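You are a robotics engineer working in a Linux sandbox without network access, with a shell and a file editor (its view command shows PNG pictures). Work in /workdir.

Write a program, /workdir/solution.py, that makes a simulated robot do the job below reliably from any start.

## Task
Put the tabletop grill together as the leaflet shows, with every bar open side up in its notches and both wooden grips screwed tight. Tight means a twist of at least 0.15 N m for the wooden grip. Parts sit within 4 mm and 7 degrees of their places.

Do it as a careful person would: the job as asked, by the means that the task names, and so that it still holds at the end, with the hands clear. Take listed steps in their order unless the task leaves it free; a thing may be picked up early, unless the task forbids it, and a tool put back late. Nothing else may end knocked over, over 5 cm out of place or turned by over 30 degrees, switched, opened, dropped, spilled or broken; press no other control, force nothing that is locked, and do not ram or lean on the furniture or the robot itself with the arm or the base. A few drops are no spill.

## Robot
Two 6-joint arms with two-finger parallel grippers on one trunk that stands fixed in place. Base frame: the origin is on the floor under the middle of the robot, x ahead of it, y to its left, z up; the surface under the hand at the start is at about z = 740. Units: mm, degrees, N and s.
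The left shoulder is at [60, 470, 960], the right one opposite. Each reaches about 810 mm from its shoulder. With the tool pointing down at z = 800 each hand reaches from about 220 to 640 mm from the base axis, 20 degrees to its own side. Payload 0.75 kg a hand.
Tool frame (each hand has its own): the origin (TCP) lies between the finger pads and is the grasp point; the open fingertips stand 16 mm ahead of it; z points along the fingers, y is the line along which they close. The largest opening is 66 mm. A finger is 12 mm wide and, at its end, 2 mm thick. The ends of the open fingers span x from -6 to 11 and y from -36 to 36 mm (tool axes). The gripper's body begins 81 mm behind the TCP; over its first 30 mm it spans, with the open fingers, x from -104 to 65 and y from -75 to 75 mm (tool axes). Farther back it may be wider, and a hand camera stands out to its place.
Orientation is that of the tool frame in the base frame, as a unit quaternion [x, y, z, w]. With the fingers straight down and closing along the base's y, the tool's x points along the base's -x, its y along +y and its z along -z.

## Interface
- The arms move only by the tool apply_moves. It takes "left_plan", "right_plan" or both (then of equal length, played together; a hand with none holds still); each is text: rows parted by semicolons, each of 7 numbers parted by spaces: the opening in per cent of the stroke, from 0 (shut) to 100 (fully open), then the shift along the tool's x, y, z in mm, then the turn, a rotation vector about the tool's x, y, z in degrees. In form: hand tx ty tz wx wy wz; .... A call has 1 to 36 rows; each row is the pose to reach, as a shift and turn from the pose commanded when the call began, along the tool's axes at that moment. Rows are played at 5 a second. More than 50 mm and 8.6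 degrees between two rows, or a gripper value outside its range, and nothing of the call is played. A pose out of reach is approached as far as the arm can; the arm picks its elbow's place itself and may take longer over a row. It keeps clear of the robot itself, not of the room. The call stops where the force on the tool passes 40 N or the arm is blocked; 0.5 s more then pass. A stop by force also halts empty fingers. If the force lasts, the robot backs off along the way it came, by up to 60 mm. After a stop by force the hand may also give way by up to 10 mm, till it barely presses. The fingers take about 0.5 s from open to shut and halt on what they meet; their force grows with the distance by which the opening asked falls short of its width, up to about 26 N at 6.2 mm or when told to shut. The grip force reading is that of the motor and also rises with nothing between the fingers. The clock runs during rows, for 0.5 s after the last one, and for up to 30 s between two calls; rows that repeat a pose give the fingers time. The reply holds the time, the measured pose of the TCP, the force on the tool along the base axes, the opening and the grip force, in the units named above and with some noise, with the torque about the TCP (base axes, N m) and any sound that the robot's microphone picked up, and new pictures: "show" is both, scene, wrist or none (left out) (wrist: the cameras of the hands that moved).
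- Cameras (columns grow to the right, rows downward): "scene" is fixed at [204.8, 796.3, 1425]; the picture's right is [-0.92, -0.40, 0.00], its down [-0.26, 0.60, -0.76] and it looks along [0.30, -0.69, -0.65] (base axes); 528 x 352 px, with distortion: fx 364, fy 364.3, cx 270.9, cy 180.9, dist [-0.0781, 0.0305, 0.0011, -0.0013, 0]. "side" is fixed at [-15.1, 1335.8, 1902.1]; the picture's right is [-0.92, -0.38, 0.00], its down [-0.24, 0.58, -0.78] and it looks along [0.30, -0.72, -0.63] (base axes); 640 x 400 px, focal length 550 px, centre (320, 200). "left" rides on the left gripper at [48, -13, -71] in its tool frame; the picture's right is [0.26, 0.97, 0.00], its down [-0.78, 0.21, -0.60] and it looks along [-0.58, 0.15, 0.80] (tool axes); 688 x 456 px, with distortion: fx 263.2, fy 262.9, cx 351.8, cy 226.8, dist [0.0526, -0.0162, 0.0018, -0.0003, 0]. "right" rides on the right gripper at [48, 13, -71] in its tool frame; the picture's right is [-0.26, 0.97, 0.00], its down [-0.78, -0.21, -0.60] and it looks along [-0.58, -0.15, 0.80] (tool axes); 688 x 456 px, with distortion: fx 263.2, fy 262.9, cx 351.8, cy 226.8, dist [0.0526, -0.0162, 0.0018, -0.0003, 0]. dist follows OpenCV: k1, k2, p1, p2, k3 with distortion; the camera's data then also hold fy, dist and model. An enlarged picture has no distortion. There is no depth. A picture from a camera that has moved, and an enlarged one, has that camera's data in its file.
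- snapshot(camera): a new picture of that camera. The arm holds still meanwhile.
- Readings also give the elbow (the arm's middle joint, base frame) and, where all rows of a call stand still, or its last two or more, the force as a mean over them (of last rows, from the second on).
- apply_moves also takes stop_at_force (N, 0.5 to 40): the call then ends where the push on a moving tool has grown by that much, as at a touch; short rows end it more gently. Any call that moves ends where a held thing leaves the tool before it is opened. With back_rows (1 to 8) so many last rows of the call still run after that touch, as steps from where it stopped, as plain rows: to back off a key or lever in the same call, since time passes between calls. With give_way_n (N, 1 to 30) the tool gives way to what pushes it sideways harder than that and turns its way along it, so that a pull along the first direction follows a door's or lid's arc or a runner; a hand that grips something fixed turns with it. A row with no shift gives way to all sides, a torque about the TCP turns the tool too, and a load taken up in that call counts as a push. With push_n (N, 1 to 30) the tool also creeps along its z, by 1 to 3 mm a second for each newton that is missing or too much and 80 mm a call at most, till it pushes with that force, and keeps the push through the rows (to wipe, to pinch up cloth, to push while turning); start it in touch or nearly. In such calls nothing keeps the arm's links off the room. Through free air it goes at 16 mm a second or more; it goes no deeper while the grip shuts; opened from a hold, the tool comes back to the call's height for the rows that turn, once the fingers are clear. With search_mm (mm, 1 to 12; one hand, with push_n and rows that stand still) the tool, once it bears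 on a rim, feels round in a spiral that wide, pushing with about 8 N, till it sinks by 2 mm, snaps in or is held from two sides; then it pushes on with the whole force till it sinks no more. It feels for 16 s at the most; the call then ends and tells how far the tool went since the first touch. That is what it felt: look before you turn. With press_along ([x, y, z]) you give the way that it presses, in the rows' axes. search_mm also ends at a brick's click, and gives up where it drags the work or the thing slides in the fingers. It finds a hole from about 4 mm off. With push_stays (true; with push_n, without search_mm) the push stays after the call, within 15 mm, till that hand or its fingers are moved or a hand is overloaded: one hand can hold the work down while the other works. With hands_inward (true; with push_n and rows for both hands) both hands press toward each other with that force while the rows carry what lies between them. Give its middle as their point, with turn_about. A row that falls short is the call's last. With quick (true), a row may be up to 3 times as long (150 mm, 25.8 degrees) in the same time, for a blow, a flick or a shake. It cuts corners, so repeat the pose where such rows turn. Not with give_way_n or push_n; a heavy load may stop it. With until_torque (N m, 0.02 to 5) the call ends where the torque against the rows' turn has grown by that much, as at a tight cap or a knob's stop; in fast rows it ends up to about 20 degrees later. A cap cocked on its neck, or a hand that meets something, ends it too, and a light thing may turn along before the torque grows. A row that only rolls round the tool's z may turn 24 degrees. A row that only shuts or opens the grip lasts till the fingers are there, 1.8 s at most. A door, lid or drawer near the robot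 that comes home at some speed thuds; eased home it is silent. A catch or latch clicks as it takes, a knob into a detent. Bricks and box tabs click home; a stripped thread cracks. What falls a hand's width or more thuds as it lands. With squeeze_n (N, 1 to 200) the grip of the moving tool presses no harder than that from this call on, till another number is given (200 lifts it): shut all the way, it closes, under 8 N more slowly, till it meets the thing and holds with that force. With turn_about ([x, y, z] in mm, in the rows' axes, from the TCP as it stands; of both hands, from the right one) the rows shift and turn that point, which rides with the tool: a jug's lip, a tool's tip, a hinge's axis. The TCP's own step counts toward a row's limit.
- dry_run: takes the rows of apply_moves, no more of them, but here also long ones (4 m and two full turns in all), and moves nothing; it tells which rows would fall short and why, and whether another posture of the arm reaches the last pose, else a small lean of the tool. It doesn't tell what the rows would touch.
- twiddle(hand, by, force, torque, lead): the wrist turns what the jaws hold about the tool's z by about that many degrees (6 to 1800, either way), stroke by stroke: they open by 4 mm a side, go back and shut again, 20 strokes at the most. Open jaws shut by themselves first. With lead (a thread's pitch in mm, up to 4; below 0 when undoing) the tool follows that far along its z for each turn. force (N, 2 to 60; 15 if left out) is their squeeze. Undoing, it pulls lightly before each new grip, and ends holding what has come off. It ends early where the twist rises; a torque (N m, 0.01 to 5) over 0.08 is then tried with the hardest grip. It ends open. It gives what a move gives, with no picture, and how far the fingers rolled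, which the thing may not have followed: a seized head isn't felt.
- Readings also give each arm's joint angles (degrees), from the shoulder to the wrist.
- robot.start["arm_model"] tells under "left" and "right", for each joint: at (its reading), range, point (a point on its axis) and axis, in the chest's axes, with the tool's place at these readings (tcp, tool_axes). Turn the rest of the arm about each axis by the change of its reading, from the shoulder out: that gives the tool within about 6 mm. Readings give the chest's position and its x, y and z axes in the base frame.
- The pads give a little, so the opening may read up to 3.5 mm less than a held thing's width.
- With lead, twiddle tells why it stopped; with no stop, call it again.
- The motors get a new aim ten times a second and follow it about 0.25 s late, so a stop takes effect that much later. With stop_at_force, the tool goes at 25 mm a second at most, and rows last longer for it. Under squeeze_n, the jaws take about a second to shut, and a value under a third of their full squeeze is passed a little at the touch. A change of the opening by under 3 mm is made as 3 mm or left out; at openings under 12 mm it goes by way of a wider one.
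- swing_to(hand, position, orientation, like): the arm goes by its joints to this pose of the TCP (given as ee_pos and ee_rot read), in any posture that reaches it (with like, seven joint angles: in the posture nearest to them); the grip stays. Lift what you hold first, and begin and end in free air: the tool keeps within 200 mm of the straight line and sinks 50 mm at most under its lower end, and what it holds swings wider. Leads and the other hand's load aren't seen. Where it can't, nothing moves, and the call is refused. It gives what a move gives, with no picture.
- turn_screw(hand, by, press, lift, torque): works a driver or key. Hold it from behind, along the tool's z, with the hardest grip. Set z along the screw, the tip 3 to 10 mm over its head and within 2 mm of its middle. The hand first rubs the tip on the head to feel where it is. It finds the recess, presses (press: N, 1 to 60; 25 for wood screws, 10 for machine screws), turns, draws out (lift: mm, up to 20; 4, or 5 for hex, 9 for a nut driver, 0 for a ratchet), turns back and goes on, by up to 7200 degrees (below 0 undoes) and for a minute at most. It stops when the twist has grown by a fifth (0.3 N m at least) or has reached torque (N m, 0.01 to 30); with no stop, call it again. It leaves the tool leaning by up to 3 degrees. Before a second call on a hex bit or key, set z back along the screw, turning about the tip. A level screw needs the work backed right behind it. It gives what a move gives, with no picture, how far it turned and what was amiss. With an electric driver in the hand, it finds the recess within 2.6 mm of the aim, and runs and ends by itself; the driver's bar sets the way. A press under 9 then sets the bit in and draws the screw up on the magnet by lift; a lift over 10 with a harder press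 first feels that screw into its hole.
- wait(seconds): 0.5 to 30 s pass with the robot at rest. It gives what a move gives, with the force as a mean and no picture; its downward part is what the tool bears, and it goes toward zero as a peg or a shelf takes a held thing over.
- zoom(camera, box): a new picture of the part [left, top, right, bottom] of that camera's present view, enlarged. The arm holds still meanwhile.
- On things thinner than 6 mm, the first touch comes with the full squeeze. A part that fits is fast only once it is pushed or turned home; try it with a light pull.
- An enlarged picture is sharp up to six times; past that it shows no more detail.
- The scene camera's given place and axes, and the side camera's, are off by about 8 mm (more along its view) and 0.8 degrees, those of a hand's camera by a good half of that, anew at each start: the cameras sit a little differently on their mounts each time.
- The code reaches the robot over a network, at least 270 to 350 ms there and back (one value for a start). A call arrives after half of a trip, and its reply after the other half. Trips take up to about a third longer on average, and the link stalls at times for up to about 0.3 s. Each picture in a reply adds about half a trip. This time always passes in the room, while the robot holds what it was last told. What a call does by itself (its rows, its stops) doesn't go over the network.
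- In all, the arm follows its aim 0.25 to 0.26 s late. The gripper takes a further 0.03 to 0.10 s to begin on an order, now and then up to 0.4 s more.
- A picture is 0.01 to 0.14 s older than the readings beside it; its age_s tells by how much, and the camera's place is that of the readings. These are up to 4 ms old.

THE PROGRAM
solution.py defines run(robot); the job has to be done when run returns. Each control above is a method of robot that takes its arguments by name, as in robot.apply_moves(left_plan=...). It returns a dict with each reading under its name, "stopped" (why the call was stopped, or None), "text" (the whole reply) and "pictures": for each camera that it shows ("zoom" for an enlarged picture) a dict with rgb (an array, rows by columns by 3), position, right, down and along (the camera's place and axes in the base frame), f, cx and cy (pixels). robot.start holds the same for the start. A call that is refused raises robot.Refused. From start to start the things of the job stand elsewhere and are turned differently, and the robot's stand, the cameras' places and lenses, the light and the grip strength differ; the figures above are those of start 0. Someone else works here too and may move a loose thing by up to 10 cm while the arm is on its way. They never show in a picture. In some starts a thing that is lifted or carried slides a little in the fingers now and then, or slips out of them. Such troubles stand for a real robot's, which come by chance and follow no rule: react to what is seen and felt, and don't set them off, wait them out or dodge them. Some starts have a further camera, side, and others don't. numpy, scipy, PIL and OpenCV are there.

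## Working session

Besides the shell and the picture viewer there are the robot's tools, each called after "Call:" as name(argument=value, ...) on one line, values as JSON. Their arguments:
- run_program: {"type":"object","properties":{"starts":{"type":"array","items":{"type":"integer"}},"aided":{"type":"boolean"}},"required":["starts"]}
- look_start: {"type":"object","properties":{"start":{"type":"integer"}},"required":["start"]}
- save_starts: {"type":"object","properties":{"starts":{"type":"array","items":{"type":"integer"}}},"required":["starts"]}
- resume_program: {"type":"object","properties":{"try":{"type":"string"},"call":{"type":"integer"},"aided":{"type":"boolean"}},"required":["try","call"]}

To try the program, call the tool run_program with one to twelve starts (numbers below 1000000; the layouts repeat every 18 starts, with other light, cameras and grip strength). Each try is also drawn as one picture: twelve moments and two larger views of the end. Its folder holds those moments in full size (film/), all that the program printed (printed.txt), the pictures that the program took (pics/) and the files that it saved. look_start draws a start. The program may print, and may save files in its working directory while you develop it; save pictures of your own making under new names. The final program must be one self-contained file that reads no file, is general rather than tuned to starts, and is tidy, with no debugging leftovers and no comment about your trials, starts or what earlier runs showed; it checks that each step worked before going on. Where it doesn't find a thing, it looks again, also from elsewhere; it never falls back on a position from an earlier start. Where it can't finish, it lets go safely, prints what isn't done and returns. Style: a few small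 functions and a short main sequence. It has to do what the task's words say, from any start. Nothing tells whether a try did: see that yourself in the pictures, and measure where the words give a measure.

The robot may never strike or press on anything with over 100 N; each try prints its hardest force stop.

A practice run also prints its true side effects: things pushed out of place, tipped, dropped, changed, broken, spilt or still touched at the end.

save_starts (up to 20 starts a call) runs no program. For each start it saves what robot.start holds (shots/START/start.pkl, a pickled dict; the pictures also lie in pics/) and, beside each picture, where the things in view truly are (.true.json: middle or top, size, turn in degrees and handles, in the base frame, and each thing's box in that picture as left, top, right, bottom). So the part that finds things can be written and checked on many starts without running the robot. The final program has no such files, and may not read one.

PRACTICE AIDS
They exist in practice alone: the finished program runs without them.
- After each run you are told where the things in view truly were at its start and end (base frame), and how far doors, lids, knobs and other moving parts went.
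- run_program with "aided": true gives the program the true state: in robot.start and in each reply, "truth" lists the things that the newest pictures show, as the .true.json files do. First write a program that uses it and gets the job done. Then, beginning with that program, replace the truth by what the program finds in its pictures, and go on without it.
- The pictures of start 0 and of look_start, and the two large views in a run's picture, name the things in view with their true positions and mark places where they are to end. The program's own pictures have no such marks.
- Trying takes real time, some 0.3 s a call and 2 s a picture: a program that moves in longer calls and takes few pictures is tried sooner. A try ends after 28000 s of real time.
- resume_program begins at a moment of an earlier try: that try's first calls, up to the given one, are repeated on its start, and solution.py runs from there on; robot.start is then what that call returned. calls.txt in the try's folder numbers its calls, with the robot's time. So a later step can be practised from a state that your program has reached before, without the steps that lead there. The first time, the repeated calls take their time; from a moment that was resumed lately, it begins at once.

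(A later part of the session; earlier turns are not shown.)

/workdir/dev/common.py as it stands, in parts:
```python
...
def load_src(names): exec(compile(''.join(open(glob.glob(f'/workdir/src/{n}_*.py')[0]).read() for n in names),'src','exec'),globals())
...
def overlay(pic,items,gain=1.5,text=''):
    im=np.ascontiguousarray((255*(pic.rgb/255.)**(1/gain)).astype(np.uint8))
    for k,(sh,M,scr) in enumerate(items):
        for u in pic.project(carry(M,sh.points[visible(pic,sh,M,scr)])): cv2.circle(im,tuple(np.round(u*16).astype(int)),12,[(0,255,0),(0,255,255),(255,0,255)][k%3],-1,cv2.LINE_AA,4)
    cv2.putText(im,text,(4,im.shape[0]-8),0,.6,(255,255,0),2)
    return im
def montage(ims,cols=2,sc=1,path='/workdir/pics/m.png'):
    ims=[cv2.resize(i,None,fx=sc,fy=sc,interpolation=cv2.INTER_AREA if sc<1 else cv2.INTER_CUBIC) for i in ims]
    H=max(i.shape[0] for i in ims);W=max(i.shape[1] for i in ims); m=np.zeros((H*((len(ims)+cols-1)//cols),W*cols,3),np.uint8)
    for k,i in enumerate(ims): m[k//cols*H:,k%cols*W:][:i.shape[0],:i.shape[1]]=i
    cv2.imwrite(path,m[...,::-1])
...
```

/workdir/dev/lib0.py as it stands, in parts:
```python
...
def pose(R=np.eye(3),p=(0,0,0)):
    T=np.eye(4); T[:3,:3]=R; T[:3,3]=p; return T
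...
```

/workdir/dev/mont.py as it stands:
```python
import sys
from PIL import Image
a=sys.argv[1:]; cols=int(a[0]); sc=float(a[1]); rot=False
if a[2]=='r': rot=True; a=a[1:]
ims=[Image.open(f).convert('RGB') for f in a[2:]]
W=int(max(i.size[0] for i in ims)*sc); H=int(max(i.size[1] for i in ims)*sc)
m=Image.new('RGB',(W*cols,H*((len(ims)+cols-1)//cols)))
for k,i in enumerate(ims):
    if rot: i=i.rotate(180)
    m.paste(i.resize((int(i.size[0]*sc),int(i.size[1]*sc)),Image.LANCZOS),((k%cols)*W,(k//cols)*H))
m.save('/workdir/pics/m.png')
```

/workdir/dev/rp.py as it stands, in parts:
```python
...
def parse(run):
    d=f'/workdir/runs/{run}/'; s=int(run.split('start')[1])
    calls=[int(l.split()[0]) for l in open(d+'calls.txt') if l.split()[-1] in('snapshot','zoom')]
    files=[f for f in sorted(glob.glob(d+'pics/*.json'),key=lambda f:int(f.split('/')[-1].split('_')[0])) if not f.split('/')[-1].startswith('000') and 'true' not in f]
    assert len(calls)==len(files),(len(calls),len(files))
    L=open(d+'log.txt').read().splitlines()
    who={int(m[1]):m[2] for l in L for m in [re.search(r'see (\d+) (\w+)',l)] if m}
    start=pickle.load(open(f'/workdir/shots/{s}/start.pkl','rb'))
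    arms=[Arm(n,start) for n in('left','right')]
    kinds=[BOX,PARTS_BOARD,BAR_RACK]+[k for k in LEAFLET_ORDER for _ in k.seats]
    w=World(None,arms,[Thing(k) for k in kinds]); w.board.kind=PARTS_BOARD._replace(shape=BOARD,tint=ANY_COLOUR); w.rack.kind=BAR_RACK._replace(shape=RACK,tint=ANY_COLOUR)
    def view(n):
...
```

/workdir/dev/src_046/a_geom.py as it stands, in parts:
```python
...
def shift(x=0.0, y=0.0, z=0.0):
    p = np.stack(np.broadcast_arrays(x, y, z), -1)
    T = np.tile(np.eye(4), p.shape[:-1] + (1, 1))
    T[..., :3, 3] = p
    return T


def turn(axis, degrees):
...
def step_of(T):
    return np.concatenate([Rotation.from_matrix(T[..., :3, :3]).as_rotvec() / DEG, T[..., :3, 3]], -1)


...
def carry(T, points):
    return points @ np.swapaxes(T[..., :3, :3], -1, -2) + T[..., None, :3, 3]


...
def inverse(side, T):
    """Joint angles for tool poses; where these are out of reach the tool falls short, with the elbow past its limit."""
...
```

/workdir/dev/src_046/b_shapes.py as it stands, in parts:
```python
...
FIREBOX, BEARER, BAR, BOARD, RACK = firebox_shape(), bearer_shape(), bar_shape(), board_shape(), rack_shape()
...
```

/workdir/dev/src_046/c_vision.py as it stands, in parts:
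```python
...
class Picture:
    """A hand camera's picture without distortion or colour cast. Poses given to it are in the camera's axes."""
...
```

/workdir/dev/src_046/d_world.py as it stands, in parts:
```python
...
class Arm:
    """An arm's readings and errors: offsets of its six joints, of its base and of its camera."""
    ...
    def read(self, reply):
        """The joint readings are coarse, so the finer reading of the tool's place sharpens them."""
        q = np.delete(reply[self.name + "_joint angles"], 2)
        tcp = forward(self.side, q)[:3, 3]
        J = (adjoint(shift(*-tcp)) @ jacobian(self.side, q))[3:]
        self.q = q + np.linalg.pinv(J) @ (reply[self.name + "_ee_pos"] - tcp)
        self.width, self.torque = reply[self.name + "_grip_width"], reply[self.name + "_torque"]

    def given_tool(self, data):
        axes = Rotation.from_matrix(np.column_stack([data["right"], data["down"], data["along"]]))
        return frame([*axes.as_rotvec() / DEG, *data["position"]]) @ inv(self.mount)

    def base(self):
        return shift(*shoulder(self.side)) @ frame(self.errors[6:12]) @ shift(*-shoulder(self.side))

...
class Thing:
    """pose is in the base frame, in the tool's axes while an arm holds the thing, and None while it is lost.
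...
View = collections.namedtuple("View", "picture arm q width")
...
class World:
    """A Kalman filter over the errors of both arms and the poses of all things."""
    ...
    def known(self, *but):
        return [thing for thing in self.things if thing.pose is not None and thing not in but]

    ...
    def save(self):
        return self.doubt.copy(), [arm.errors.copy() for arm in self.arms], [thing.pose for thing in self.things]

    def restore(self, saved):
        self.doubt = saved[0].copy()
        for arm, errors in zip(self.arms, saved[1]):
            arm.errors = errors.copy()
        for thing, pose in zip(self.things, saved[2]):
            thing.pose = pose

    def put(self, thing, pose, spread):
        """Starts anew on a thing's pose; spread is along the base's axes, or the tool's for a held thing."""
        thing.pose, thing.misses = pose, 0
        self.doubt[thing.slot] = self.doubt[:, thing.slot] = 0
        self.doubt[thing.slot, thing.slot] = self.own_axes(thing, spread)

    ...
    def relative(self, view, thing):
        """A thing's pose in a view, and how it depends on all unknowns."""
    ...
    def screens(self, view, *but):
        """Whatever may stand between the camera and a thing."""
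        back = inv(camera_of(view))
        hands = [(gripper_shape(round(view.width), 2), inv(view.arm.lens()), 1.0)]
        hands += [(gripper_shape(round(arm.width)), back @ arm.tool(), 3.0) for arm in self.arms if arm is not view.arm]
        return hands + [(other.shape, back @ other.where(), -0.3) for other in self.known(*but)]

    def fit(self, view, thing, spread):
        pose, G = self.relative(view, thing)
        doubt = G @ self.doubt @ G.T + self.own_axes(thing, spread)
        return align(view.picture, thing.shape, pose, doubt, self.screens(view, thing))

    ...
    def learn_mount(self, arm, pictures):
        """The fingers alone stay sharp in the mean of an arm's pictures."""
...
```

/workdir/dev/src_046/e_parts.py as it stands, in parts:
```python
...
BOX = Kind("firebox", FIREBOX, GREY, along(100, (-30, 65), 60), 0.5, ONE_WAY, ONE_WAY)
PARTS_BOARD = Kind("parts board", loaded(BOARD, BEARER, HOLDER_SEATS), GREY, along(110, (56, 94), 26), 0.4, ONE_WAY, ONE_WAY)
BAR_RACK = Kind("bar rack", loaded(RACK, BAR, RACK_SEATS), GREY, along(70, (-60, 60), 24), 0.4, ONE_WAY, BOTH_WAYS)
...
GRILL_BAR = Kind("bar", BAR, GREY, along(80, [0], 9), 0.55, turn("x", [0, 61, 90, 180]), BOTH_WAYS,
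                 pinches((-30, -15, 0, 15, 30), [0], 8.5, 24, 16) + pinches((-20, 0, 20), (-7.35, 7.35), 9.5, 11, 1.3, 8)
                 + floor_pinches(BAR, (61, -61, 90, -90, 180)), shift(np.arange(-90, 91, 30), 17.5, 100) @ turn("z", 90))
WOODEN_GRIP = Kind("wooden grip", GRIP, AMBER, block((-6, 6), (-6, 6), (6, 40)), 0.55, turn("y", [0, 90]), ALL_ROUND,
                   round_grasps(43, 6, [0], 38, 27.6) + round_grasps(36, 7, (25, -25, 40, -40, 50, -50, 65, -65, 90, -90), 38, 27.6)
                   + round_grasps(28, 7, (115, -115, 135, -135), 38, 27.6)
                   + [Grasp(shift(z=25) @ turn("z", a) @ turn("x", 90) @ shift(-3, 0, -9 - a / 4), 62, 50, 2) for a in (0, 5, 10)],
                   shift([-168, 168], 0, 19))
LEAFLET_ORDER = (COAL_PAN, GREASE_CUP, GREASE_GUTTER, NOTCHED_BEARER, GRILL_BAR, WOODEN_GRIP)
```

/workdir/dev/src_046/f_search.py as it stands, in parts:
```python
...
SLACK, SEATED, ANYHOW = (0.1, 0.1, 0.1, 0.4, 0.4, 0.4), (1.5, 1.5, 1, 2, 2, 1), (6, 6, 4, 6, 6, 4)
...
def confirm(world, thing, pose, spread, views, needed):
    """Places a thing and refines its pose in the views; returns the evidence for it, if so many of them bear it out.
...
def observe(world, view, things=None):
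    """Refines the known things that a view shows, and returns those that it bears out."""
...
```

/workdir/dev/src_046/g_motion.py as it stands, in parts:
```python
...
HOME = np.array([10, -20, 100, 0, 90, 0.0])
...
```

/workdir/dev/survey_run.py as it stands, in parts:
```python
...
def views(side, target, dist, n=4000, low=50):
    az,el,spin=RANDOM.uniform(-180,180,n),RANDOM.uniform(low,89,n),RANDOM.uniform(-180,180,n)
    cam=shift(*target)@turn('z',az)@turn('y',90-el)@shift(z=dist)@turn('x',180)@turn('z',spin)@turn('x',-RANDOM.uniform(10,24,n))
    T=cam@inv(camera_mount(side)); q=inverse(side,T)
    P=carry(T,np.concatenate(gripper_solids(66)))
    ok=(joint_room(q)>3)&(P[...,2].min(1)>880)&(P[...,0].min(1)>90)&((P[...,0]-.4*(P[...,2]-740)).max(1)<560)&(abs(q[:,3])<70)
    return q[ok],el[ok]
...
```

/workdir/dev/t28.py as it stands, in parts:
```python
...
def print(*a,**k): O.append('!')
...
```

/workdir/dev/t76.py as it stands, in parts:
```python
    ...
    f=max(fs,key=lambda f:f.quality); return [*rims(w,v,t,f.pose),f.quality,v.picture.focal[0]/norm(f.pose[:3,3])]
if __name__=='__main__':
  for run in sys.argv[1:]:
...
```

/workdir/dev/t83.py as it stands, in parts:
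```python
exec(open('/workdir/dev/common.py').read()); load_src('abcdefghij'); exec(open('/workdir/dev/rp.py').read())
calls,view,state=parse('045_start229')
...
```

View /workdir/pics/m.png

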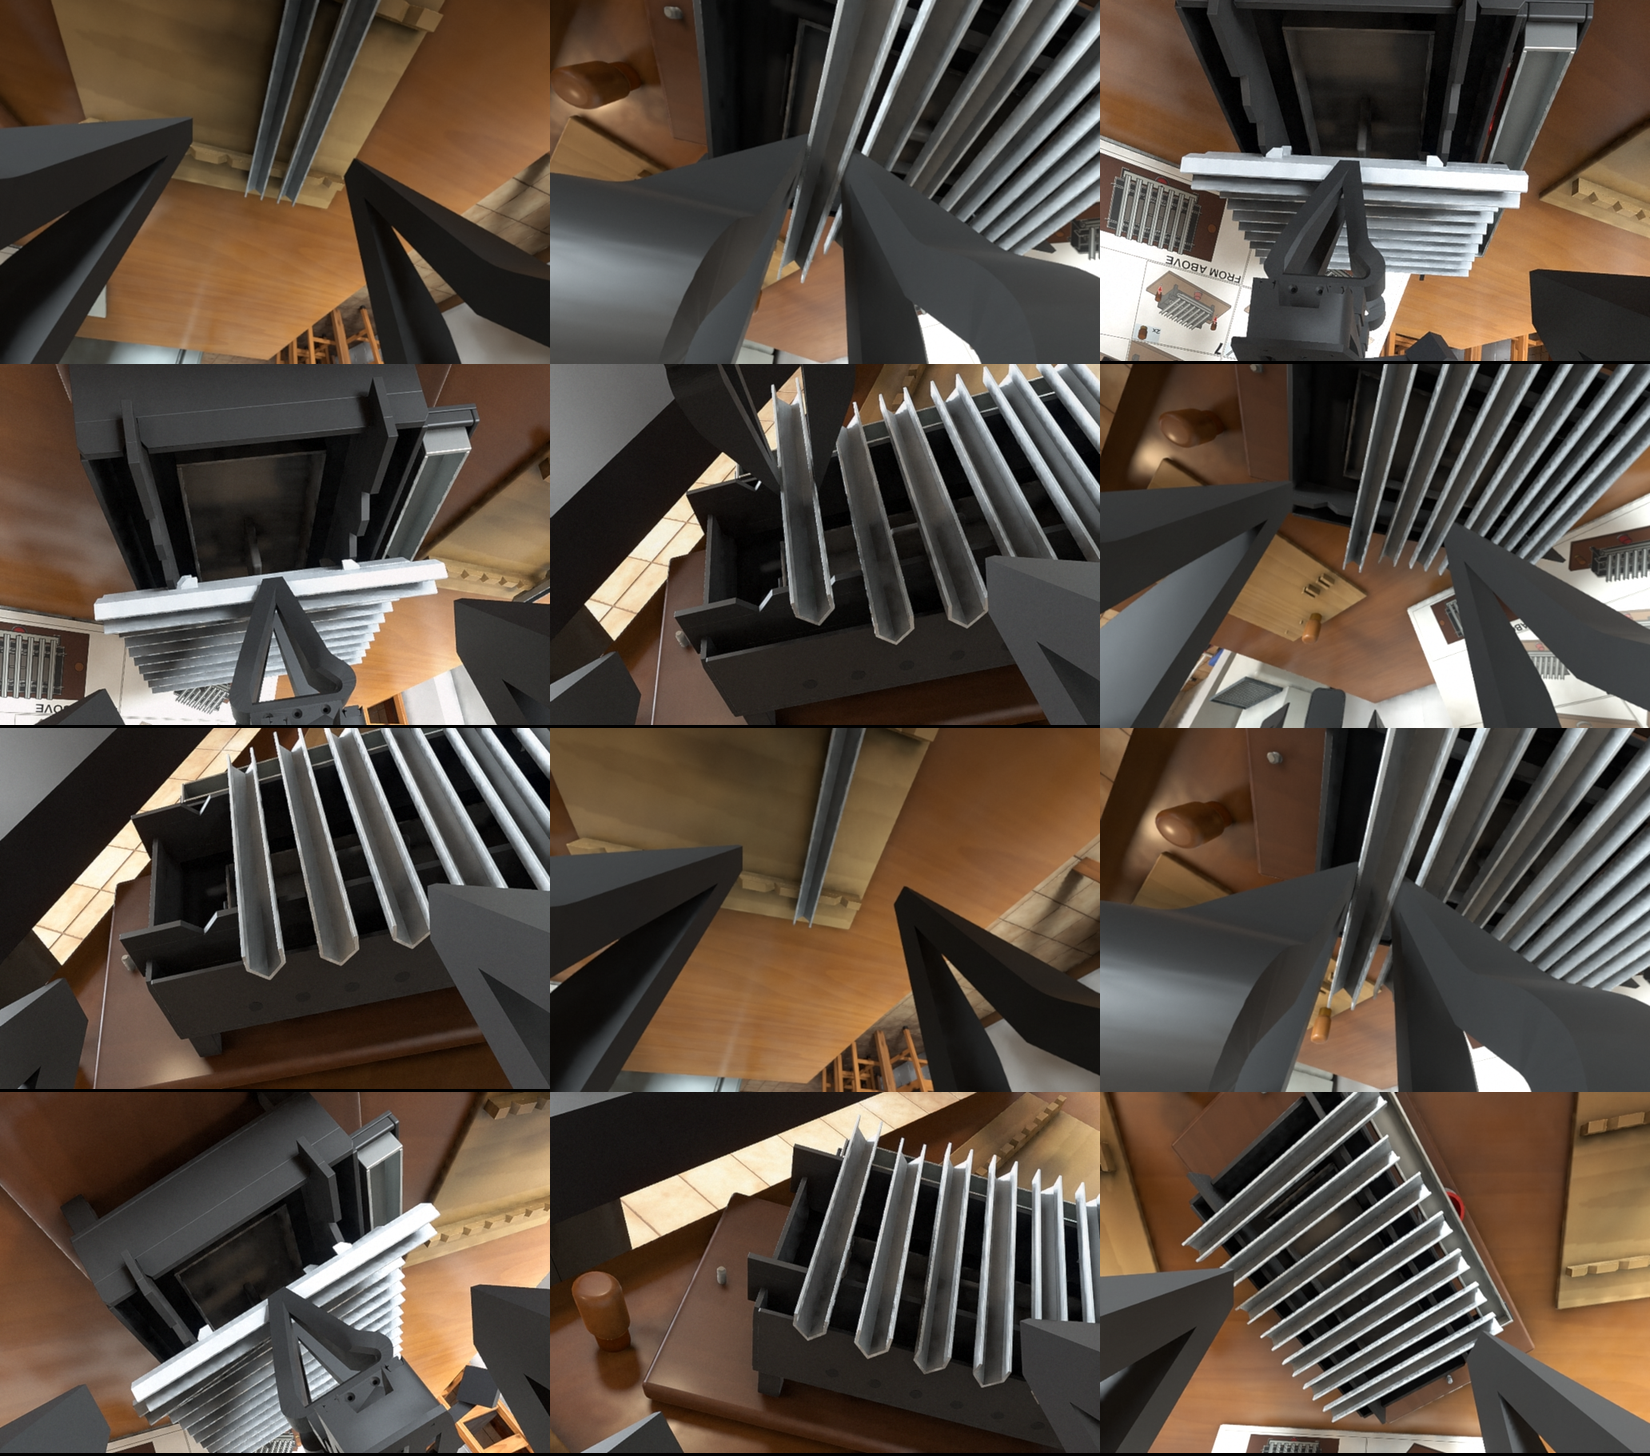

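```bash
cd /workdir/runs/047_start241/pics && python3 /workdir/dev/mont.py 3 0.8 827_zoom.png 831_left.png 841_left.png 844_zoom.png 888_left.png 890_zoom.png 893_right.png 903_right.png 907_zoom.png; sed -n 776,860p ../calls.txt | awk '{printf "%s/%s/%s ", $1,$2,$4}'
```

```text
776/1524.0/apply_moves 777/1528.1/apply_moves 778/1529.4/wait 779/1529.8/snapshot 780/1532.2/apply_moves 781/1533.2/apply_moves 782/1534.3/apply_moves 783/1535.3/apply_moves 784/1536.6/apply_moves 785/1542.0/apply_moves 786/1547.2/apply_moves 787/1548.6/wait 788/1548.9/snapshot 789/1554.8/apply_moves 790/1556.1/wait 791/1556.4/zoom 792/1557.8/apply_moves 793/1559.0/apply_moves 794/1560.3/apply_moves 795/1561.4/apply_moves 796/1562.5/apply_moves 797/1563.8/apply_moves 798/1564.8/apply_moves 799/1565.9/apply_moves 800/1571.1/apply_moves 801/1573.0/apply_moves 802/1574.2/apply_moves 803/1577.9/apply_moves 804/1579.2/apply_moves 805/1584.4/apply_moves 806/1589.4/apply_moves 807/1590.7/apply_moves 808/1594.3/apply_moves 809/1595.5/apply_moves 810/1600.8/apply_moves 811/1605.8/apply_moves 812/1607.1/apply_moves 813/1610.8/apply_moves 814/1612.0/apply_moves 815/1617.2/apply_moves 816/1622.3/apply_moves 817/1623.5/apply_moves 818/1627.1/apply_moves 819/1628.4/apply_moves 820/1633.6/apply_moves 821/1638.7/apply_moves 822/1639.9/apply_moves 823/1643.6/apply_moves 824/1644.8/apply_moves 825/1646.8/apply_moves 826/1647.8/apply_moves 827/1648.9/apply_moves 828/1649.9/apply_moves 829/1651.1/apply_moves 830/1652.4/apply_moves 831/1654.6/apply_moves 832/1656.4/apply_moves 833/1657.8/wait 834/1658.2/snapshot 835/1659.7/wait 836/1660.0/zoom 837/1665.1/apply_moves 838/1666.4/wait 839/1666.8/snapshot 840/1669.4/apply_moves 841/1670.5/apply_moves 842/1671.5/apply_moves 843/1672.5/apply_moves 844/1673.6/apply_moves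 845/1674.8/apply_moves 846/1680.2/apply_moves 847/1683.6/apply_moves 848/1684.9/wait 849/1685.2/snapshot 850/1687.3/swing_to 851/1690.6/apply_moves 852/1691.9/wait 853/1692.3/zoom 854/1693.7/apply_moves 855/1694.7/apply_moves 856/1695.7/apply_moves 857/1697.0/apply_moves 858/1698.0/apply_moves 859/1699.0/apply_moves 860/1700.1/apply_moves 
```

View /workdir/pics/m.png

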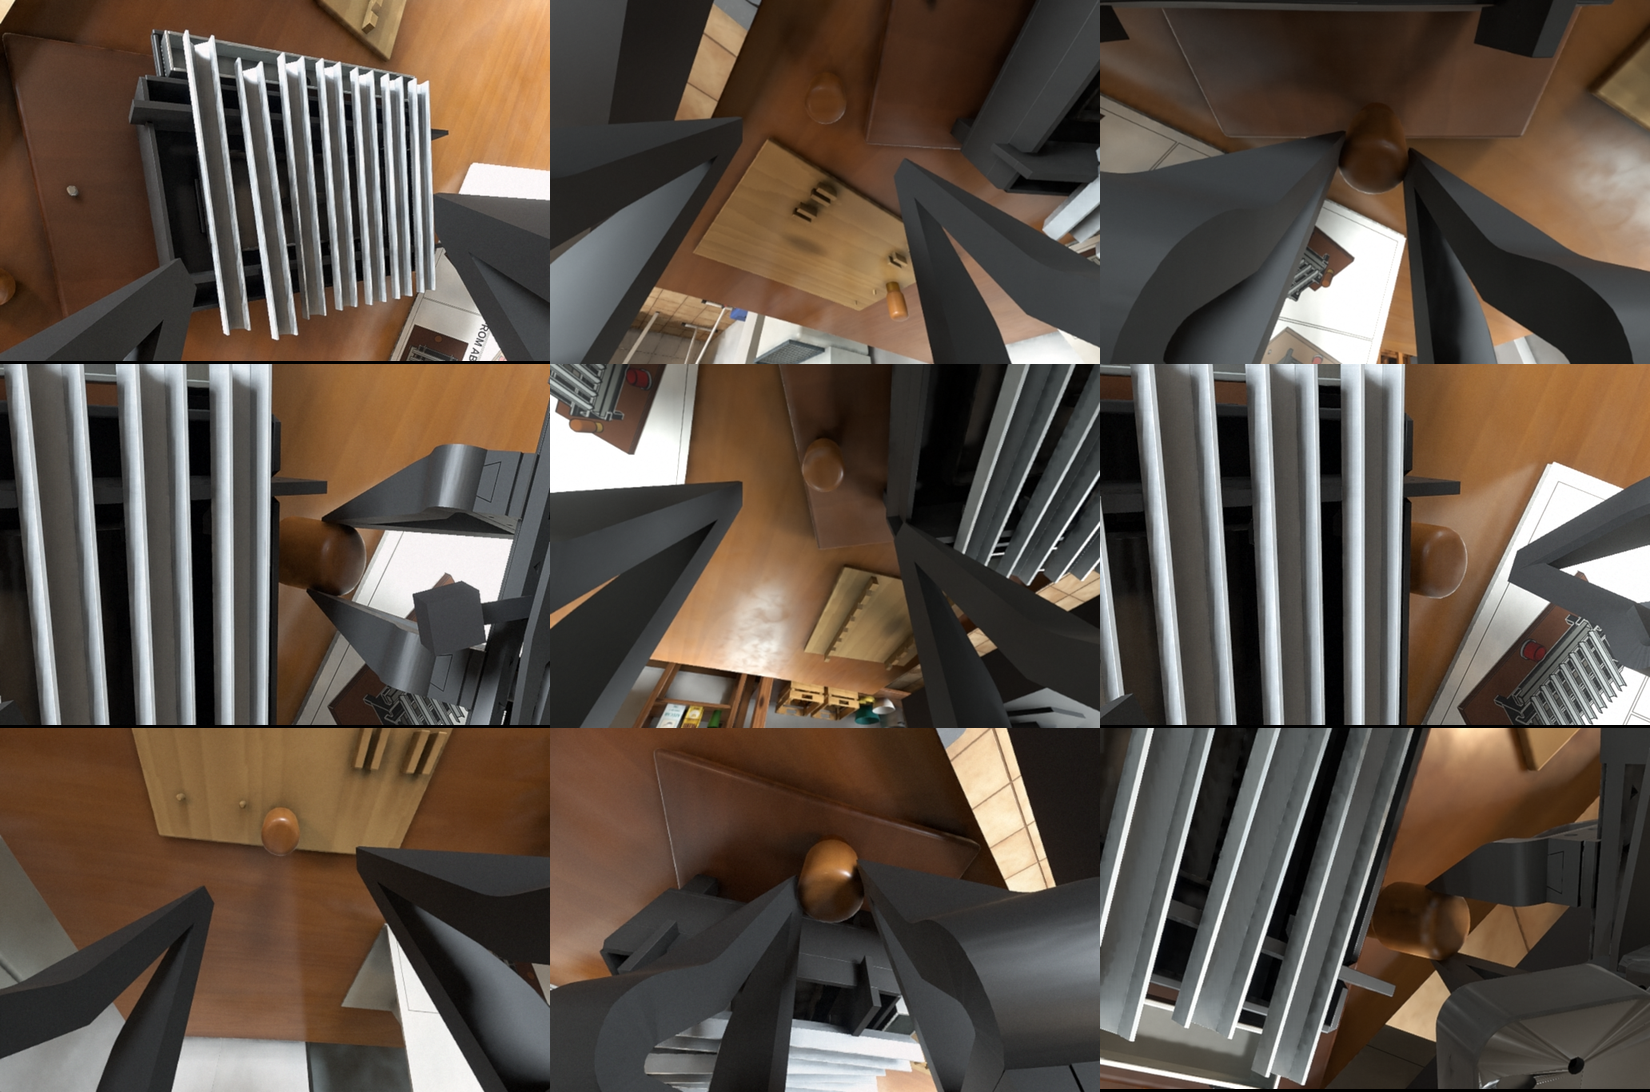

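Call:
save_starts(starts=[241])

```text
shots/241: start.pkl, pics/000_scene.true.json, pics/000_right.true.json, pics/000_left.true.json, pics/000_side.true.json
```

```bash
cd /workdir && cat dev/common.py dev/mk.sh dev/sub.py; ls shots | tr '\n' ' '; ls -d runs/04[0-7]* | tr '\n' ' '; grep -n -A4 INSPECT runs/045_start230/log.txt | cut -c1-420 | tail -24; grep END runs/045_start230/log.txt
```

```text
import pickle,glob,json,sys,time,os
def load_src(names): exec(compile(''.join(open(glob.glob(f'/workdir/src/{n}_*.py')[0]).read() for n in names),'src','exec'),globals())
def dsurvey(s):
    f=glob.glob(f'/workdir/runs/*_start{s}/survey.pkl')[0]; L=pickle.load(open(f,'rb'))
    for e in L: e[1]['rgb']=cv2.imdecode(e[1]['rgb'],1)
    return L
def truths(s):
    seen={}
    for f in glob.glob(f'/workdir/shots/{s%18}/pics/*.true.json'):
        for t in json.load(open(f))['things']: seen[(t['name'],tuple(t['centre']))]=t
    return [seen[k] for k in sorted(seen)]
def campose(p):
    T=shift(*p['position']); T[:3,:3]=Rotation.from_matrix(np.column_stack([p['right'],p['down'],p['along']])).as_matrix(); return T
def overlay(pic,items,gain=1.5,text=''):
    im=np.ascontiguousarray((255*(pic.rgb/255.)**(1/gain)).astype(np.uint8))
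    for k,(sh,M,scr) in enumerate(items):
        for u in pic.project(carry(M,sh.points[visible(pic,sh,M,scr)])): cv2.circle(im,tuple(np.round(u*16).astype(int)),12,[(0,255,0),(0,255,255),(255,0,255)][k%3],-1,cv2.LINE_AA,4)
    cv2.putText(im,text,(4,im.shape[0]-8),0,.6,(255,255,0),2)
    return im
def montage(ims,cols=2,sc=1,path='/workdir/pics/m.png'):
    ims=[cv2.resize(i,None,fx=sc,fy=sc,interpolation=cv2.INTER_AREA if sc<1 else cv2.INTER_CUBIC) for i in ims]
    H=max(i.shape[0] for i in ims);W=max(i.shape[1] for i in ims); m=np.zeros((H*((len(ims)+cols-1)//cols),W*cols,3),np.uint8)
    for k,i in enumerate(ims): m[k//cols*H:,k%cols*W:][:i.shape[0],:i.shape[1]]=i
    cv2.imwrite(path,m[...,::-1])
STARTS=[0,1,2,3,4,5,6,7,8,9,10,13,14,15,16,17]
os.system('rm -f /workdir/pics/m.png')
#!/bin/bash
# mk.sh [extra files]: solution.py = sources + extras
cd /workdir; cat src/[a-z]_*.py "$@" > solution.py; python3 -c "
import ast;ast.parse(open('/workdir/solution.py').read())"; python3 -m pyflakes solution.py 2>/dev/null | head; wc -l solution.py
def sub(p, *pairs):
    p='/workdir/'+(p if '/' in p else 'src/'+p); s=open(p).read()
    for a,b in pairs:
        assert s.count(a)==1,(p,a,s.count(a)); s=s.replace(a,b)
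    open(p,'w').write(s)
def redef(p, name, text):
    """replaces the top-level function name by text"""
    import re
    p='/workdir/src/'+p; s=open(p).read()
    m=re.search(r'^def '+name+r'\(.*?(?=^\S|\Z)',s,re.S|re.M); assert m,name
    open(p,'w').write(s[:m.start()]+(text.strip('\n')+'\n\n\n' if text else '')+s[m.end():])
0 1 10 108 11 111 112 114 115 117 12 122 123 13 14 15 16 162 163 164 166 168 17 170 173 175 177 178 179 183 187 19 190 194 2 21 216 222 223 228 229 233 241 27 3 30 34 36 38 39 4 40 41 42 43 44 46 49 5 50 51 53 54 57 6 60 63 64 68 69 7 71 72 73 75 77 8 81 82 85 87 9 runs/040_start179 runs/041_start195 runs/041_start197 runs/041_start199 runs/041_start200 runs/041_start203 runs/041_start206 runs/042_start216 runs/042_start217 runs/042_start218 runs/042_start219 runs/042_start220 runs/042_start221 runs/042_start222 runs/042_start223 runs/042_start224 runs/042_start225 runs/042_start226 runs/042_start227 runs/044_start223 runs/045_start228 runs/045_start229 runs/045_start230 runs/045_start231 runs/045_start232 runs/045_start233 runs/045_start234 runs/045_start235 runs/045_start236 runs/045_start237 runs/045_start238 runs/045_start239 runs/047_start240 runs/047_start241 runs/047_start242 runs/047_start243 runs/047_start244 runs/047_start245 runs/047_start246 runs/047_start247 runs/047_start248 runs/047_start249 runs/047_start250 runs/047_start251 --
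388:[ 339   733] INSPECT
389-[ 340   738]     move left 7 err [-1.51 -0.51  1.35] 0.25 dq [ 0.26  0.17 -0.55 -0.25  0.5   0.35] F [5.4, -11.3, 2.1] w 66.1
390-[ 342   739]   see 342 left f539 firebox0:692/0.83/1.0 board1:121/0.50/0.3 rack2:94/0.66/0.6 pan3:409/0.87/0.2 gutter5:322/0.86/0.5 bearer6:80/0.83/0.2 bar9:168/0.73/0.2 bar13:105/0.74/0.1 bar14:34/0.97/0.1 grip16:95/0.90/0.4
391-[ 344   747]     move right 9 err [-0.04 -0.11 -1.28] 0.73 dq [ 0.06 -0.33  0.5  -0.5  -0.6  -0.54] F [-17.7, -3.2, -0.5] w 66.1
392-[ 346   748]   see 346 right f432 firebox0:643/0.88/1.0 rack2:158/0.68/0.3 pan3:403/0.95/0.2 gutter5:247/0.77/0.4 bar8:247/0.96/0.1 bar9:439/0.95/0.1 bar10:152/0.95/0.1 bar11:67/0.66/0.1 bar12:132/0.90/0.1 bar13:316/0.90/0.3 bar14:277/0.90/0.1
--
472:[ 417   857] INSPECT
473-[ 418   863]     move left 8 err [ 1.3   2.81 -2.83] 0.34 dq [-0.5  -0.11  0.6   0.98 -0.27 -1.03] F [5.8, -9.9, 0.3] w 66.1
474-[ 420   864]   see 420 left f465 firebox0:673/0.77/1.1 board1:44/0.73/0.0 pan3:400/0.91/0.2 gutter5:409/0.94/0.3 bearer6:234/0.94/0.2 bearer7:255/0.90/0.2 grip16:92/0.95/0.3
475-[ 421   870]     move right 7 err [-1.56  0.61  0.95] 0.58 dq [ 0.22 -0.24  0.1  -0.3   0.05 -0.24] F [-12.1, -2.5, -2.1] w 65.7
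476-[ 423   872]   see 423 right f488 firebox0:625/0.80/1.2 rack2:140/0.59/0.5 pan3:403/0.96/0.1 gutter5:418/0.82/0.2 bearer6:235/0.77/0.1 bearer7:259/0.91/0.2 bar8:284/0.99/0.3 bar9:401/0.98/0.0 bar10:161/0.96/0.1 bar13:362/0.97/0.2 bar14:298/0.98/0.1 grip16:89/0.92/0.3
--
933:[ 791  1542] INSPECT
934-[ 792  1547]     move left 6 err [-0.95  0.99  0.16] 0.39 dq [ 0.09  0.   -0.1  -0.12  0.48  0.14] F [7.0, -15.5, 6.2] w 66.1
935-[ 794  1548]   see 794 left f509 firebox0:677/0.76/0.2 pan3:92/0.68/0.0 cup4:57/0.96/0.2 gutter5:330/0.85/0.2 bearer6:104/0.82/0.1 bearer7:135/0.72/0.3 bar8:391/0.72/0.5 bar9:392/0.69/0.3 bar10:387/0.74/0.3 bar11:397/0.90/0.3 bar12:397/0.94/0.1 bar13:391/0.70/0.3 bar14:391/0.74/0.2
936-[ 795  1552]     move right 5 err [0.47 0.69 3.54] 0.62 dq [ 0.01 -0.09 -0.54  0.04  0.02  0.12] F [13.2, 10.9, 5.0] w 66.1
937-[ 797  1554]   see 797 right f501 firebox0:439/0.84/1.2 board1:36/0.92/0.1 rack2:81/0.61/0.0 pan3:94/0.62/0.1 gutter5:292/0.90/0.2 bearer6:137/0.81/0.3 bearer7:115/0.78/0.2 bar8:329/0.83/0.8 bar9:350/0.85/0.1 bar10:376/0.90/0.6 bar11:378/0.97/0.1 bar12:378/0.82/0.1 bar13:380/0.82/0.1 bar14:329/0.88/0.1 grip16:65/0.83/0.4
--
1111:[ 969  1928] INSPECT
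1112-[ 970  1933]     move left 8 err [ 0.03  0.08 -0.39] 0.30 dq [ 0.09 -0.19  0.39 -0.28 -0.36 -0.02] F [11.5, -14.3, 5.4] w 66.1
1113-[ 972  1934]   see 972 left f479 firebox0:539/0.80/1.3 board1:85/0.70/0.4 pan3:268/0.62/0.2 cup4:48/0.60/0.1 gutter5:245/0.95/0.1 bearer6:104/0.85/0.0 bearer7:143/0.76/0.3 bar8:394/0.82/0.4 bar9:500/0.75/0.8 bar10:382/0.69/0.4 bar11:388/0.69/0.2 bar12:386/0.69/0.1 bar13:384/0.70/0.2 bar14:500/0.73/0.2 grip15:81/0.85/0.1 grip16:67/0.71/0.2
1114-[ 974  1940]     move right 7 err [-2.34  0.92 -0.91] 0.10 dq [ 0.33 -0.35  0.67 -0.11 -0.37  0.32] F [12.7, 8.9, 5.7] w 66.1
1115-[ 976  1942]   see 976 right f560 firebox0:562/0.81/1.0 pan3:110/0.76/0.1 gutter5:213/0.91/0.1 bearer6:110/0.78/0.1 bearer7:130/0.87/0.3 bar8:393/0.97/0.8 bar9:389/0.87/0.2 bar10:393/0.74/0.4 bar11:397/0.87/0.2 bar12:503/0.88/0.4 bar13:363/0.84/0.2 bar14:390/0.91/0.2 grip16:90/0.91/0.1
[ 979  1953] END firebox0 c=[388.8 -73.1 787.6] yaw=139.2 tilt=0.1
[ 979  1953] END board1 c=[ 465.7 -386.9  749.7] yaw=-3.3 tilt=0.0
[ 979  1953] END rack2 c=[392.2 244.1 750.9] yaw=157.6 tilt=0.0
[ 979  1953] END pan3 c=[378.4 -85.4 808.3] yaw=139.2 tilt=0.0 seat0 [-0.   -0.01  0.   -0.19 -1.43 -0.57]
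[ 979  1953] END cup4 c=[440.8 -14.6 776.2] yaw=-115.9 tilt=0.3 seat0 [-0.37 -0.02 -0.13  0.46  0.92  0.07]
[ 979  1953] END gutter5 c=[436.3 -19.5 826.7] yaw=-40.8 tilt=0.8 seat0 [0.73 0.03 0.03 0.96 1.74 0.04]
[ 979  1953] END bearer6 c=[ 344.5 -124.1  830.7] yaw=-40.7 tilt=0.1 seat0 [ 0.08  0.12  0.12 -0.22  0.08  0.16]
[ 979  1953] END bearer7 c=[409.7 -47.7 830.9] yaw=-40.8 tilt=0.2 seat1 [-0.21  0.08  0.03 -0.81  0.36  0.23]
[ 979  1953] END bar8 c=[377.2 -85.7 846.4] yaw=49.2 tilt=0.4 seat3 [-0.38 -0.08 -0.    0.45  0.51 -0.25]
[ 979  1953] END bar9 c=[331.4 -47.1 846.3] yaw=-130.7 tilt=1.9 seat5 [-1.97  0.05  0.06  0.26 -0.65 -0.37]
[ 979  1953] END bar10 c=[ 399.3 -106.2  846.4] yaw=49.2 tilt=1.5 seat2 [-1.49  0.   -0.   -0.64  0.25 -0.34]
[ 979  1953] END bar11 c=[ 422.3 -125.5  846. ] yaw=49.2 tilt=0.2 seat1 [ 0.23 -0.04 -0.01 -0.2   0.41 -0.7 ]
[ 979  1953] END bar12 c=[ 445.3 -145.3  845.9] yaw=49.2 tilt=1.8 seat0 [-1.75  0.02 -0.02 -0.22 -0.15 -0.82]
[ 979  1953] END bar13 c=[308.5 -27.9 846.4] yaw=-130.8 tilt=0.2 seat6 [-0.22  0.1   0.01  0.63 -0.37 -0.28]
[ 979  1953] END bar14 c=[354.2 -66.9 846.2] yaw=49.4 tilt=0.7 seat4 [ 0.72 -0.14  0.22 -0.28  0.3  -0.53]
[ 979  1953] END grip15 c=[261.7  37.1 784.8] yaw=139.3 tilt=0.2 seat1 [-0.17  0.07  0.05  0.2  -0.55  0.75]
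[ 979  1953] END grip16 c=[ 516.1 -182.5  785.2] yaw=-40.8 tilt=0.5 seat0 [-0.52  0.3   0.03 -0.28  0.13  1.02]
```

```bash
cd /workdir && cat > dev/t_len.py <<'E'
exec(open('/workdir/dev/common.py').read()); load_src('abcdefgh'); exec(open('/workdir/dev/rp.py').read())
np.set_printoptions(precision=2,suppress=True,linewidth=220)
def pics_of(run):
    d=f'/workdir/runs/{run}/'
    calls=[int(l.split()[0]) for l in open(d+'calls.txt') if l.split()[-1] in('snapshot','zoom')]
    files=[f for f in sorted(glob.glob(d+'pics/*.json'),key=lambda f:int(f.split('/')[-1].split('_')[0])) if not f.split('/')[-1].startswith('000') and 'true' not in f]
    return calls,files
def load(f):
    data=json.load(open(f)); data['rgb']=cv2.imread(f[:-4]+'png')[...,::-1].copy(); return data
def mkview(a,f,width=66):
    data=load(f); return View(Picture(data,a.cast),a,inverse(a.side,shift(*-a.bias)@a.given_tool(data)),width)
def world241():
    start=pickle.load(open('/workdir/shots/241/start.pkl','rb'))
    arms=[Arm(n,start) for n in('left','right')]
    kinds=[BOX,PARTS_BOARD,BAR_RACK]+[k for k in LEAFLET_ORDER for _ in k.seats]
    w=World(None,arms,[Thing(k) for k in kinds]); calls,files=pics_of('047_start241')
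    for a in arms:
        own=[f for f in files[:10] if f.endswith(a.name+'.json')][:4]
        print(w.learn_mount(a,[mkview(a,f).picture for f in own])); a.q=HOME.copy()
    return w,files
if __name__=='__main__':
    w,files=world241(); L,R=w.arms; P='/workdir/runs/047_start241/pics/%d_zoom.json'
    box=shift(414,112,787.5)@turn('z',213.3)@shift(*-FIREBOX.middle)
    print(carry(box,GRILL_BAR.seats[:,:3,3]))
    w.put(w.box,box,(.05,.05,.3,.5,.5,.3))
    V={n:mkview(a,P%n) for n,a in((824,L),(827,R),(959,L),(963,R),(780,R),(765,R),(756,R),(760,R),(821,R))}
    k=3
    for kind in LEAFLET_ORDER:
        for seat in kind.seats:
            if kind is not WOODEN_GRIP: w.put(w.things[k],box@seat,(.5,.5,.5,.7,.7,.4))
            k+=1
    bad=w.things[13]; keep=bad.pose; bad.pose=None
    for rep in range(2):
        for n in(824,827,959,963):
            m=observe(w,V[n]); print(n,[(t.kind.name,round(w.fit(V[n],t,SLACK).quality,2)) for t in m])
    pickle.dump((w.save(),keep),open('/workdir/dev/w241.pkl','wb'))
    w.put(bad,keep,SEATED)
    montage([overlay(V[n].picture,[(t.shape,w.relative(V[n],t)[0],w.screens(V[n],t)) for t in w.known()]) for n in(824,827,959,963)],2,1.1)
E
time python3 dev/t_len.py
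```

```text
True
True
[[498.83 146.79 840.  ]
 [473.76 130.31 840.  ]
 [448.68 113.84 840.  ]
 [423.61  97.37 840.  ]
 [398.53  80.9  840.  ]
 [373.46  64.43 840.  ]
 [348.39  47.96 840.  ]]
824 [('firebox', np.float32(0.78)), ('coal pan', np.float32(0.53)), ('grease cup', np.float32(0.93)), ('grease gutter', np.float32(0.82)), ('bearer', np.float32(0.74)), ('bearer', np.float32(0.62)), ('bar', np.float32(0.69)), ('bar', np.float32(0.68)), ('bar', np.float32(0.68)), ('bar', np.float32(0.68)), ('bar', np.float32(0.7)), ('bar', np.float32(0.91))]
827 [('firebox', np.float32(0.76)), ('coal pan', np.float32(0.51)), ('grease gutter', np.float32(0.91)), ('bearer', np.float32(0.68)), ('bearer', np.float32(0.82)), ('bar', np.float32(0.95)), ('bar', np.float32(0.95)), ('bar', np.float32(0.97)), ('bar', np.float32(0.95)), ('bar', np.float32(0.7)), ('bar', np.float32(0.68))]
959 [('firebox', np.float32(0.7)), ('coal pan', np.float32(0.6)), ('grease gutter', np.float32(0.89)), ('bearer', np.float32(0.79)), ('bearer', np.float32(0.81)), ('bar', np.float32(0.71)), ('bar', np.float32(0.69)), ('bar', np.float32(0.68)), ('bar', np.float32(0.7)), ('bar', np.float32(0.8)), ('bar', np.float32(0.76))]
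963 [('firebox', np.float32(0.76)), ('coal pan', np.float32(0.64)), ('grease gutter', np.float32(0.86)), ('bearer', np.float32(0.74)), ('bearer', np.float32(0.72)), ('bar', np.float32(0.96)), ('bar', np.float32(0.98)), ('bar', np.float32(0.95)), ('bar', np.float32(0.97)), ('bar', np.float32(0.87)), ('bar', np.float32(0.69))]
824 [('firebox', np.float32(0.79)), ('coal pan', np.float32(0.58)), ('grease cup', np.float32(0.97)), ('grease gutter', np.float32(0.85)), ('bearer', np.float32(0.74)), ('bearer', np.float32(0.64)), ('bar', np.float32(0.7)), ('bar', np.float32(0.68)), ('bar', np.float32(0.69)), ('bar', np.float32(0.68)), ('bar', np.float32(0.71)), ('bar', np.float32(0.91))]
827 [('firebox', np.float32(0.77)), ('coal pan', np.float32(0.57)), ('grease gutter', np.float32(0.89)), ('bearer', np.float32(0.68)), ('bearer', np.float32(0.78)), ('bar', np.float32(0.95)), ('bar', np.float32(0.96)), ('bar', np.float32(0.96)), ('bar', np.float32(0.95)), ('bar', np.float32(0.7)), ('bar', np.float32(0.68))]
959 [('firebox', np.float32(0.7)), ('coal pan', np.float32(0.59)), ('grease gutter', np.float32(0.9)), ('bearer', np.float32(0.77)), ('bearer', np.float32(0.8)), ('bar', np.float32(0.71)), ('bar', np.float32(0.69)), ('bar', np.float32(0.68)), ('bar', np.float32(0.69)), ('bar', np.float32(0.81)), ('bar', np.float32(0.75))]
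963 [('firebox', np.float32(0.77)), ('coal pan', np.float32(0.63)), ('grease gutter', np.float32(0.87)), ('bearer', np.float32(0.75)), ('bearer', np.float32(0.71)), ('bar', np.float32(0.95)), ('bar', np.float32(0.98)), ('bar', np.float32(0.94)), ('bar', np.float32(0.97)), ('bar', np.float32(0.88)), ('bar', np.float32(0.69))]
real	0m5.070s
user	0m9.288s
sys	0m0.211s
```

View /workdir/pics/m.png

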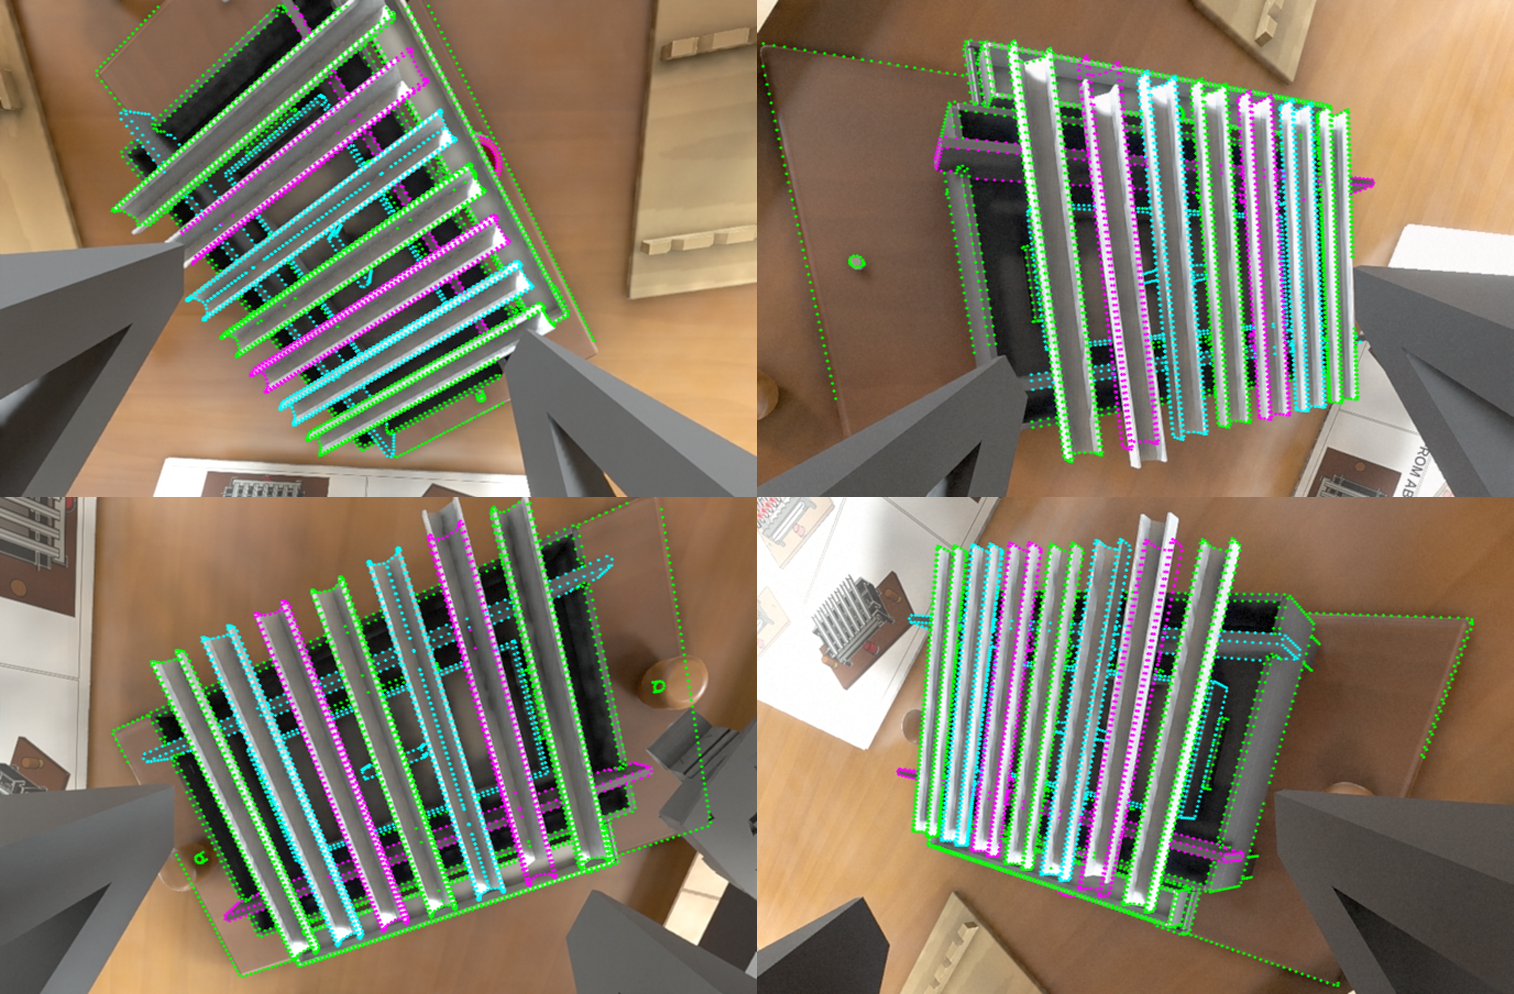

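```bash
cd /workdir && cat > dev/t_len2.py <<'E'
__name__='x'; exec(open('/workdir/dev/t_len.py').read())
DS=[0,-6,6,-11,11,-17,17,-23,23,-30,30]
def STEP(d): 
    r=4<abs(d)<14
    return shift(d,0,3.2*r)@turn('y',-3.1*np.sign(d)*r)
def evid(w,t,base,views):
    keep=w.save(); t.pose=None; before=w.save(); out=[]
    for d in DS:
        e=confirm(w,t,base@STEP(d),SEATED,views[::-1],1); out.append((e,step_of(inv(base)@t.pose)[3:])); w.restore(before)
    w.restore(keep); return out
def show(tag,out):
    e=np.array([o[0] for o in out]); x=np.array([o[1][0] for o in out]); near=abs(x)<3.5
    print(tag,e.round().astype(int),'best',out[e.argmax()][1],'ratio %.2f'%(e[~near].max()/max(1,e[near].max() if near.any() else 1)),flush=True)
if sys.argv[1]=='241':
    w,files=world241(); L,R=w.arms; P='/workdir/runs/047_start241/pics/%d_zoom.json'
    saved,keep=pickle.load(open('/workdir/dev/w241.pkl','rb')); w.restore(saved); w.put(w.things[13],keep,SEATED)
    V={n:mkview(a,P%n) for n,a in((824,L),(827,R),(959,L),(963,R))}
    for pair in((824,827),(959,963)):
        for k in range(7):
            t0=time.process_time(); show(f'{pair} {k}',evid(w,w.things[8+k],w.box.pose@GRILL_BAR.seats[k],[V[n] for n in pair]))
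    print(time.process_time()-t0)
E
OMP_NUM_THREADS=1 python3 dev/t_len2.py 241
```

```text
True
True
(824, 827) 0 [325 264 260 232 249 239 132 212 238 186 227] best [ 0.65 -0.18  0.36] ratio 0.81
(824, 827) 1 [292 244 237 227 296 214 229 199 199 165 191] best [ 9.28 -1.18  1.39] ratio 1.01
(824, 827) 2 [298 245 268 212 226 223 225 194 192 171 182] best [ 0.9  -0.58  0.31] ratio 0.76
(824, 827) 3 [281 246 255 206 228 201 178 175 165 163 154] best [-0.13 -0.54  0.26] ratio 0.91
(824, 827) 4 [231 172 169 212 251 146 172 132 150  91   0] best [11.2   0.07  0.95] ratio 1.09
(824, 827) 5 [164 143 199 121 207 121 162 103 132  91 115] best [ 8.93 -0.21  3.34] ratio 1.26
(824, 827) 6 [247 144 185 123 175 189 190 186 181 170 167] best [-0.77 -0.23 -0.15] ratio 0.77
(959, 963) 0 [340 279 276 264 263 249 258 241 240 213 219] best [ 0.71 -0.15  0.25] ratio 0.82
(959, 963) 1 [348 255 324 281 275 258 261 237 239 208 221] best [ 1.09 -0.41  0.23] ratio 0.81
(959, 963) 2 [283 249 231 230 205 203 199 189 188 157 160] best [ 1.   -0.5   0.16] ratio 0.81
(959, 963) 3 [294 276 270 255 251 215 211 191 194 169 174] best [-0.15 -0.54  0.21] ratio 0.92
(959, 963) 4 [332 352 325 327 302 212 237 196 228 181 222] best [-2.74 -0.17  0.9 ] ratio 0.93
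(959, 963) 5 [191 188 235 180 241 154 177 139 155 127 161] best [ 8.9  -0.14  3.32] ratio 1.26
(959, 963) 6 [209 170 137 133 136 152 163 136 168 122 147] best [-0.72 -0.25 -0.2 ] ratio 0.80
2.6703105789999952
```

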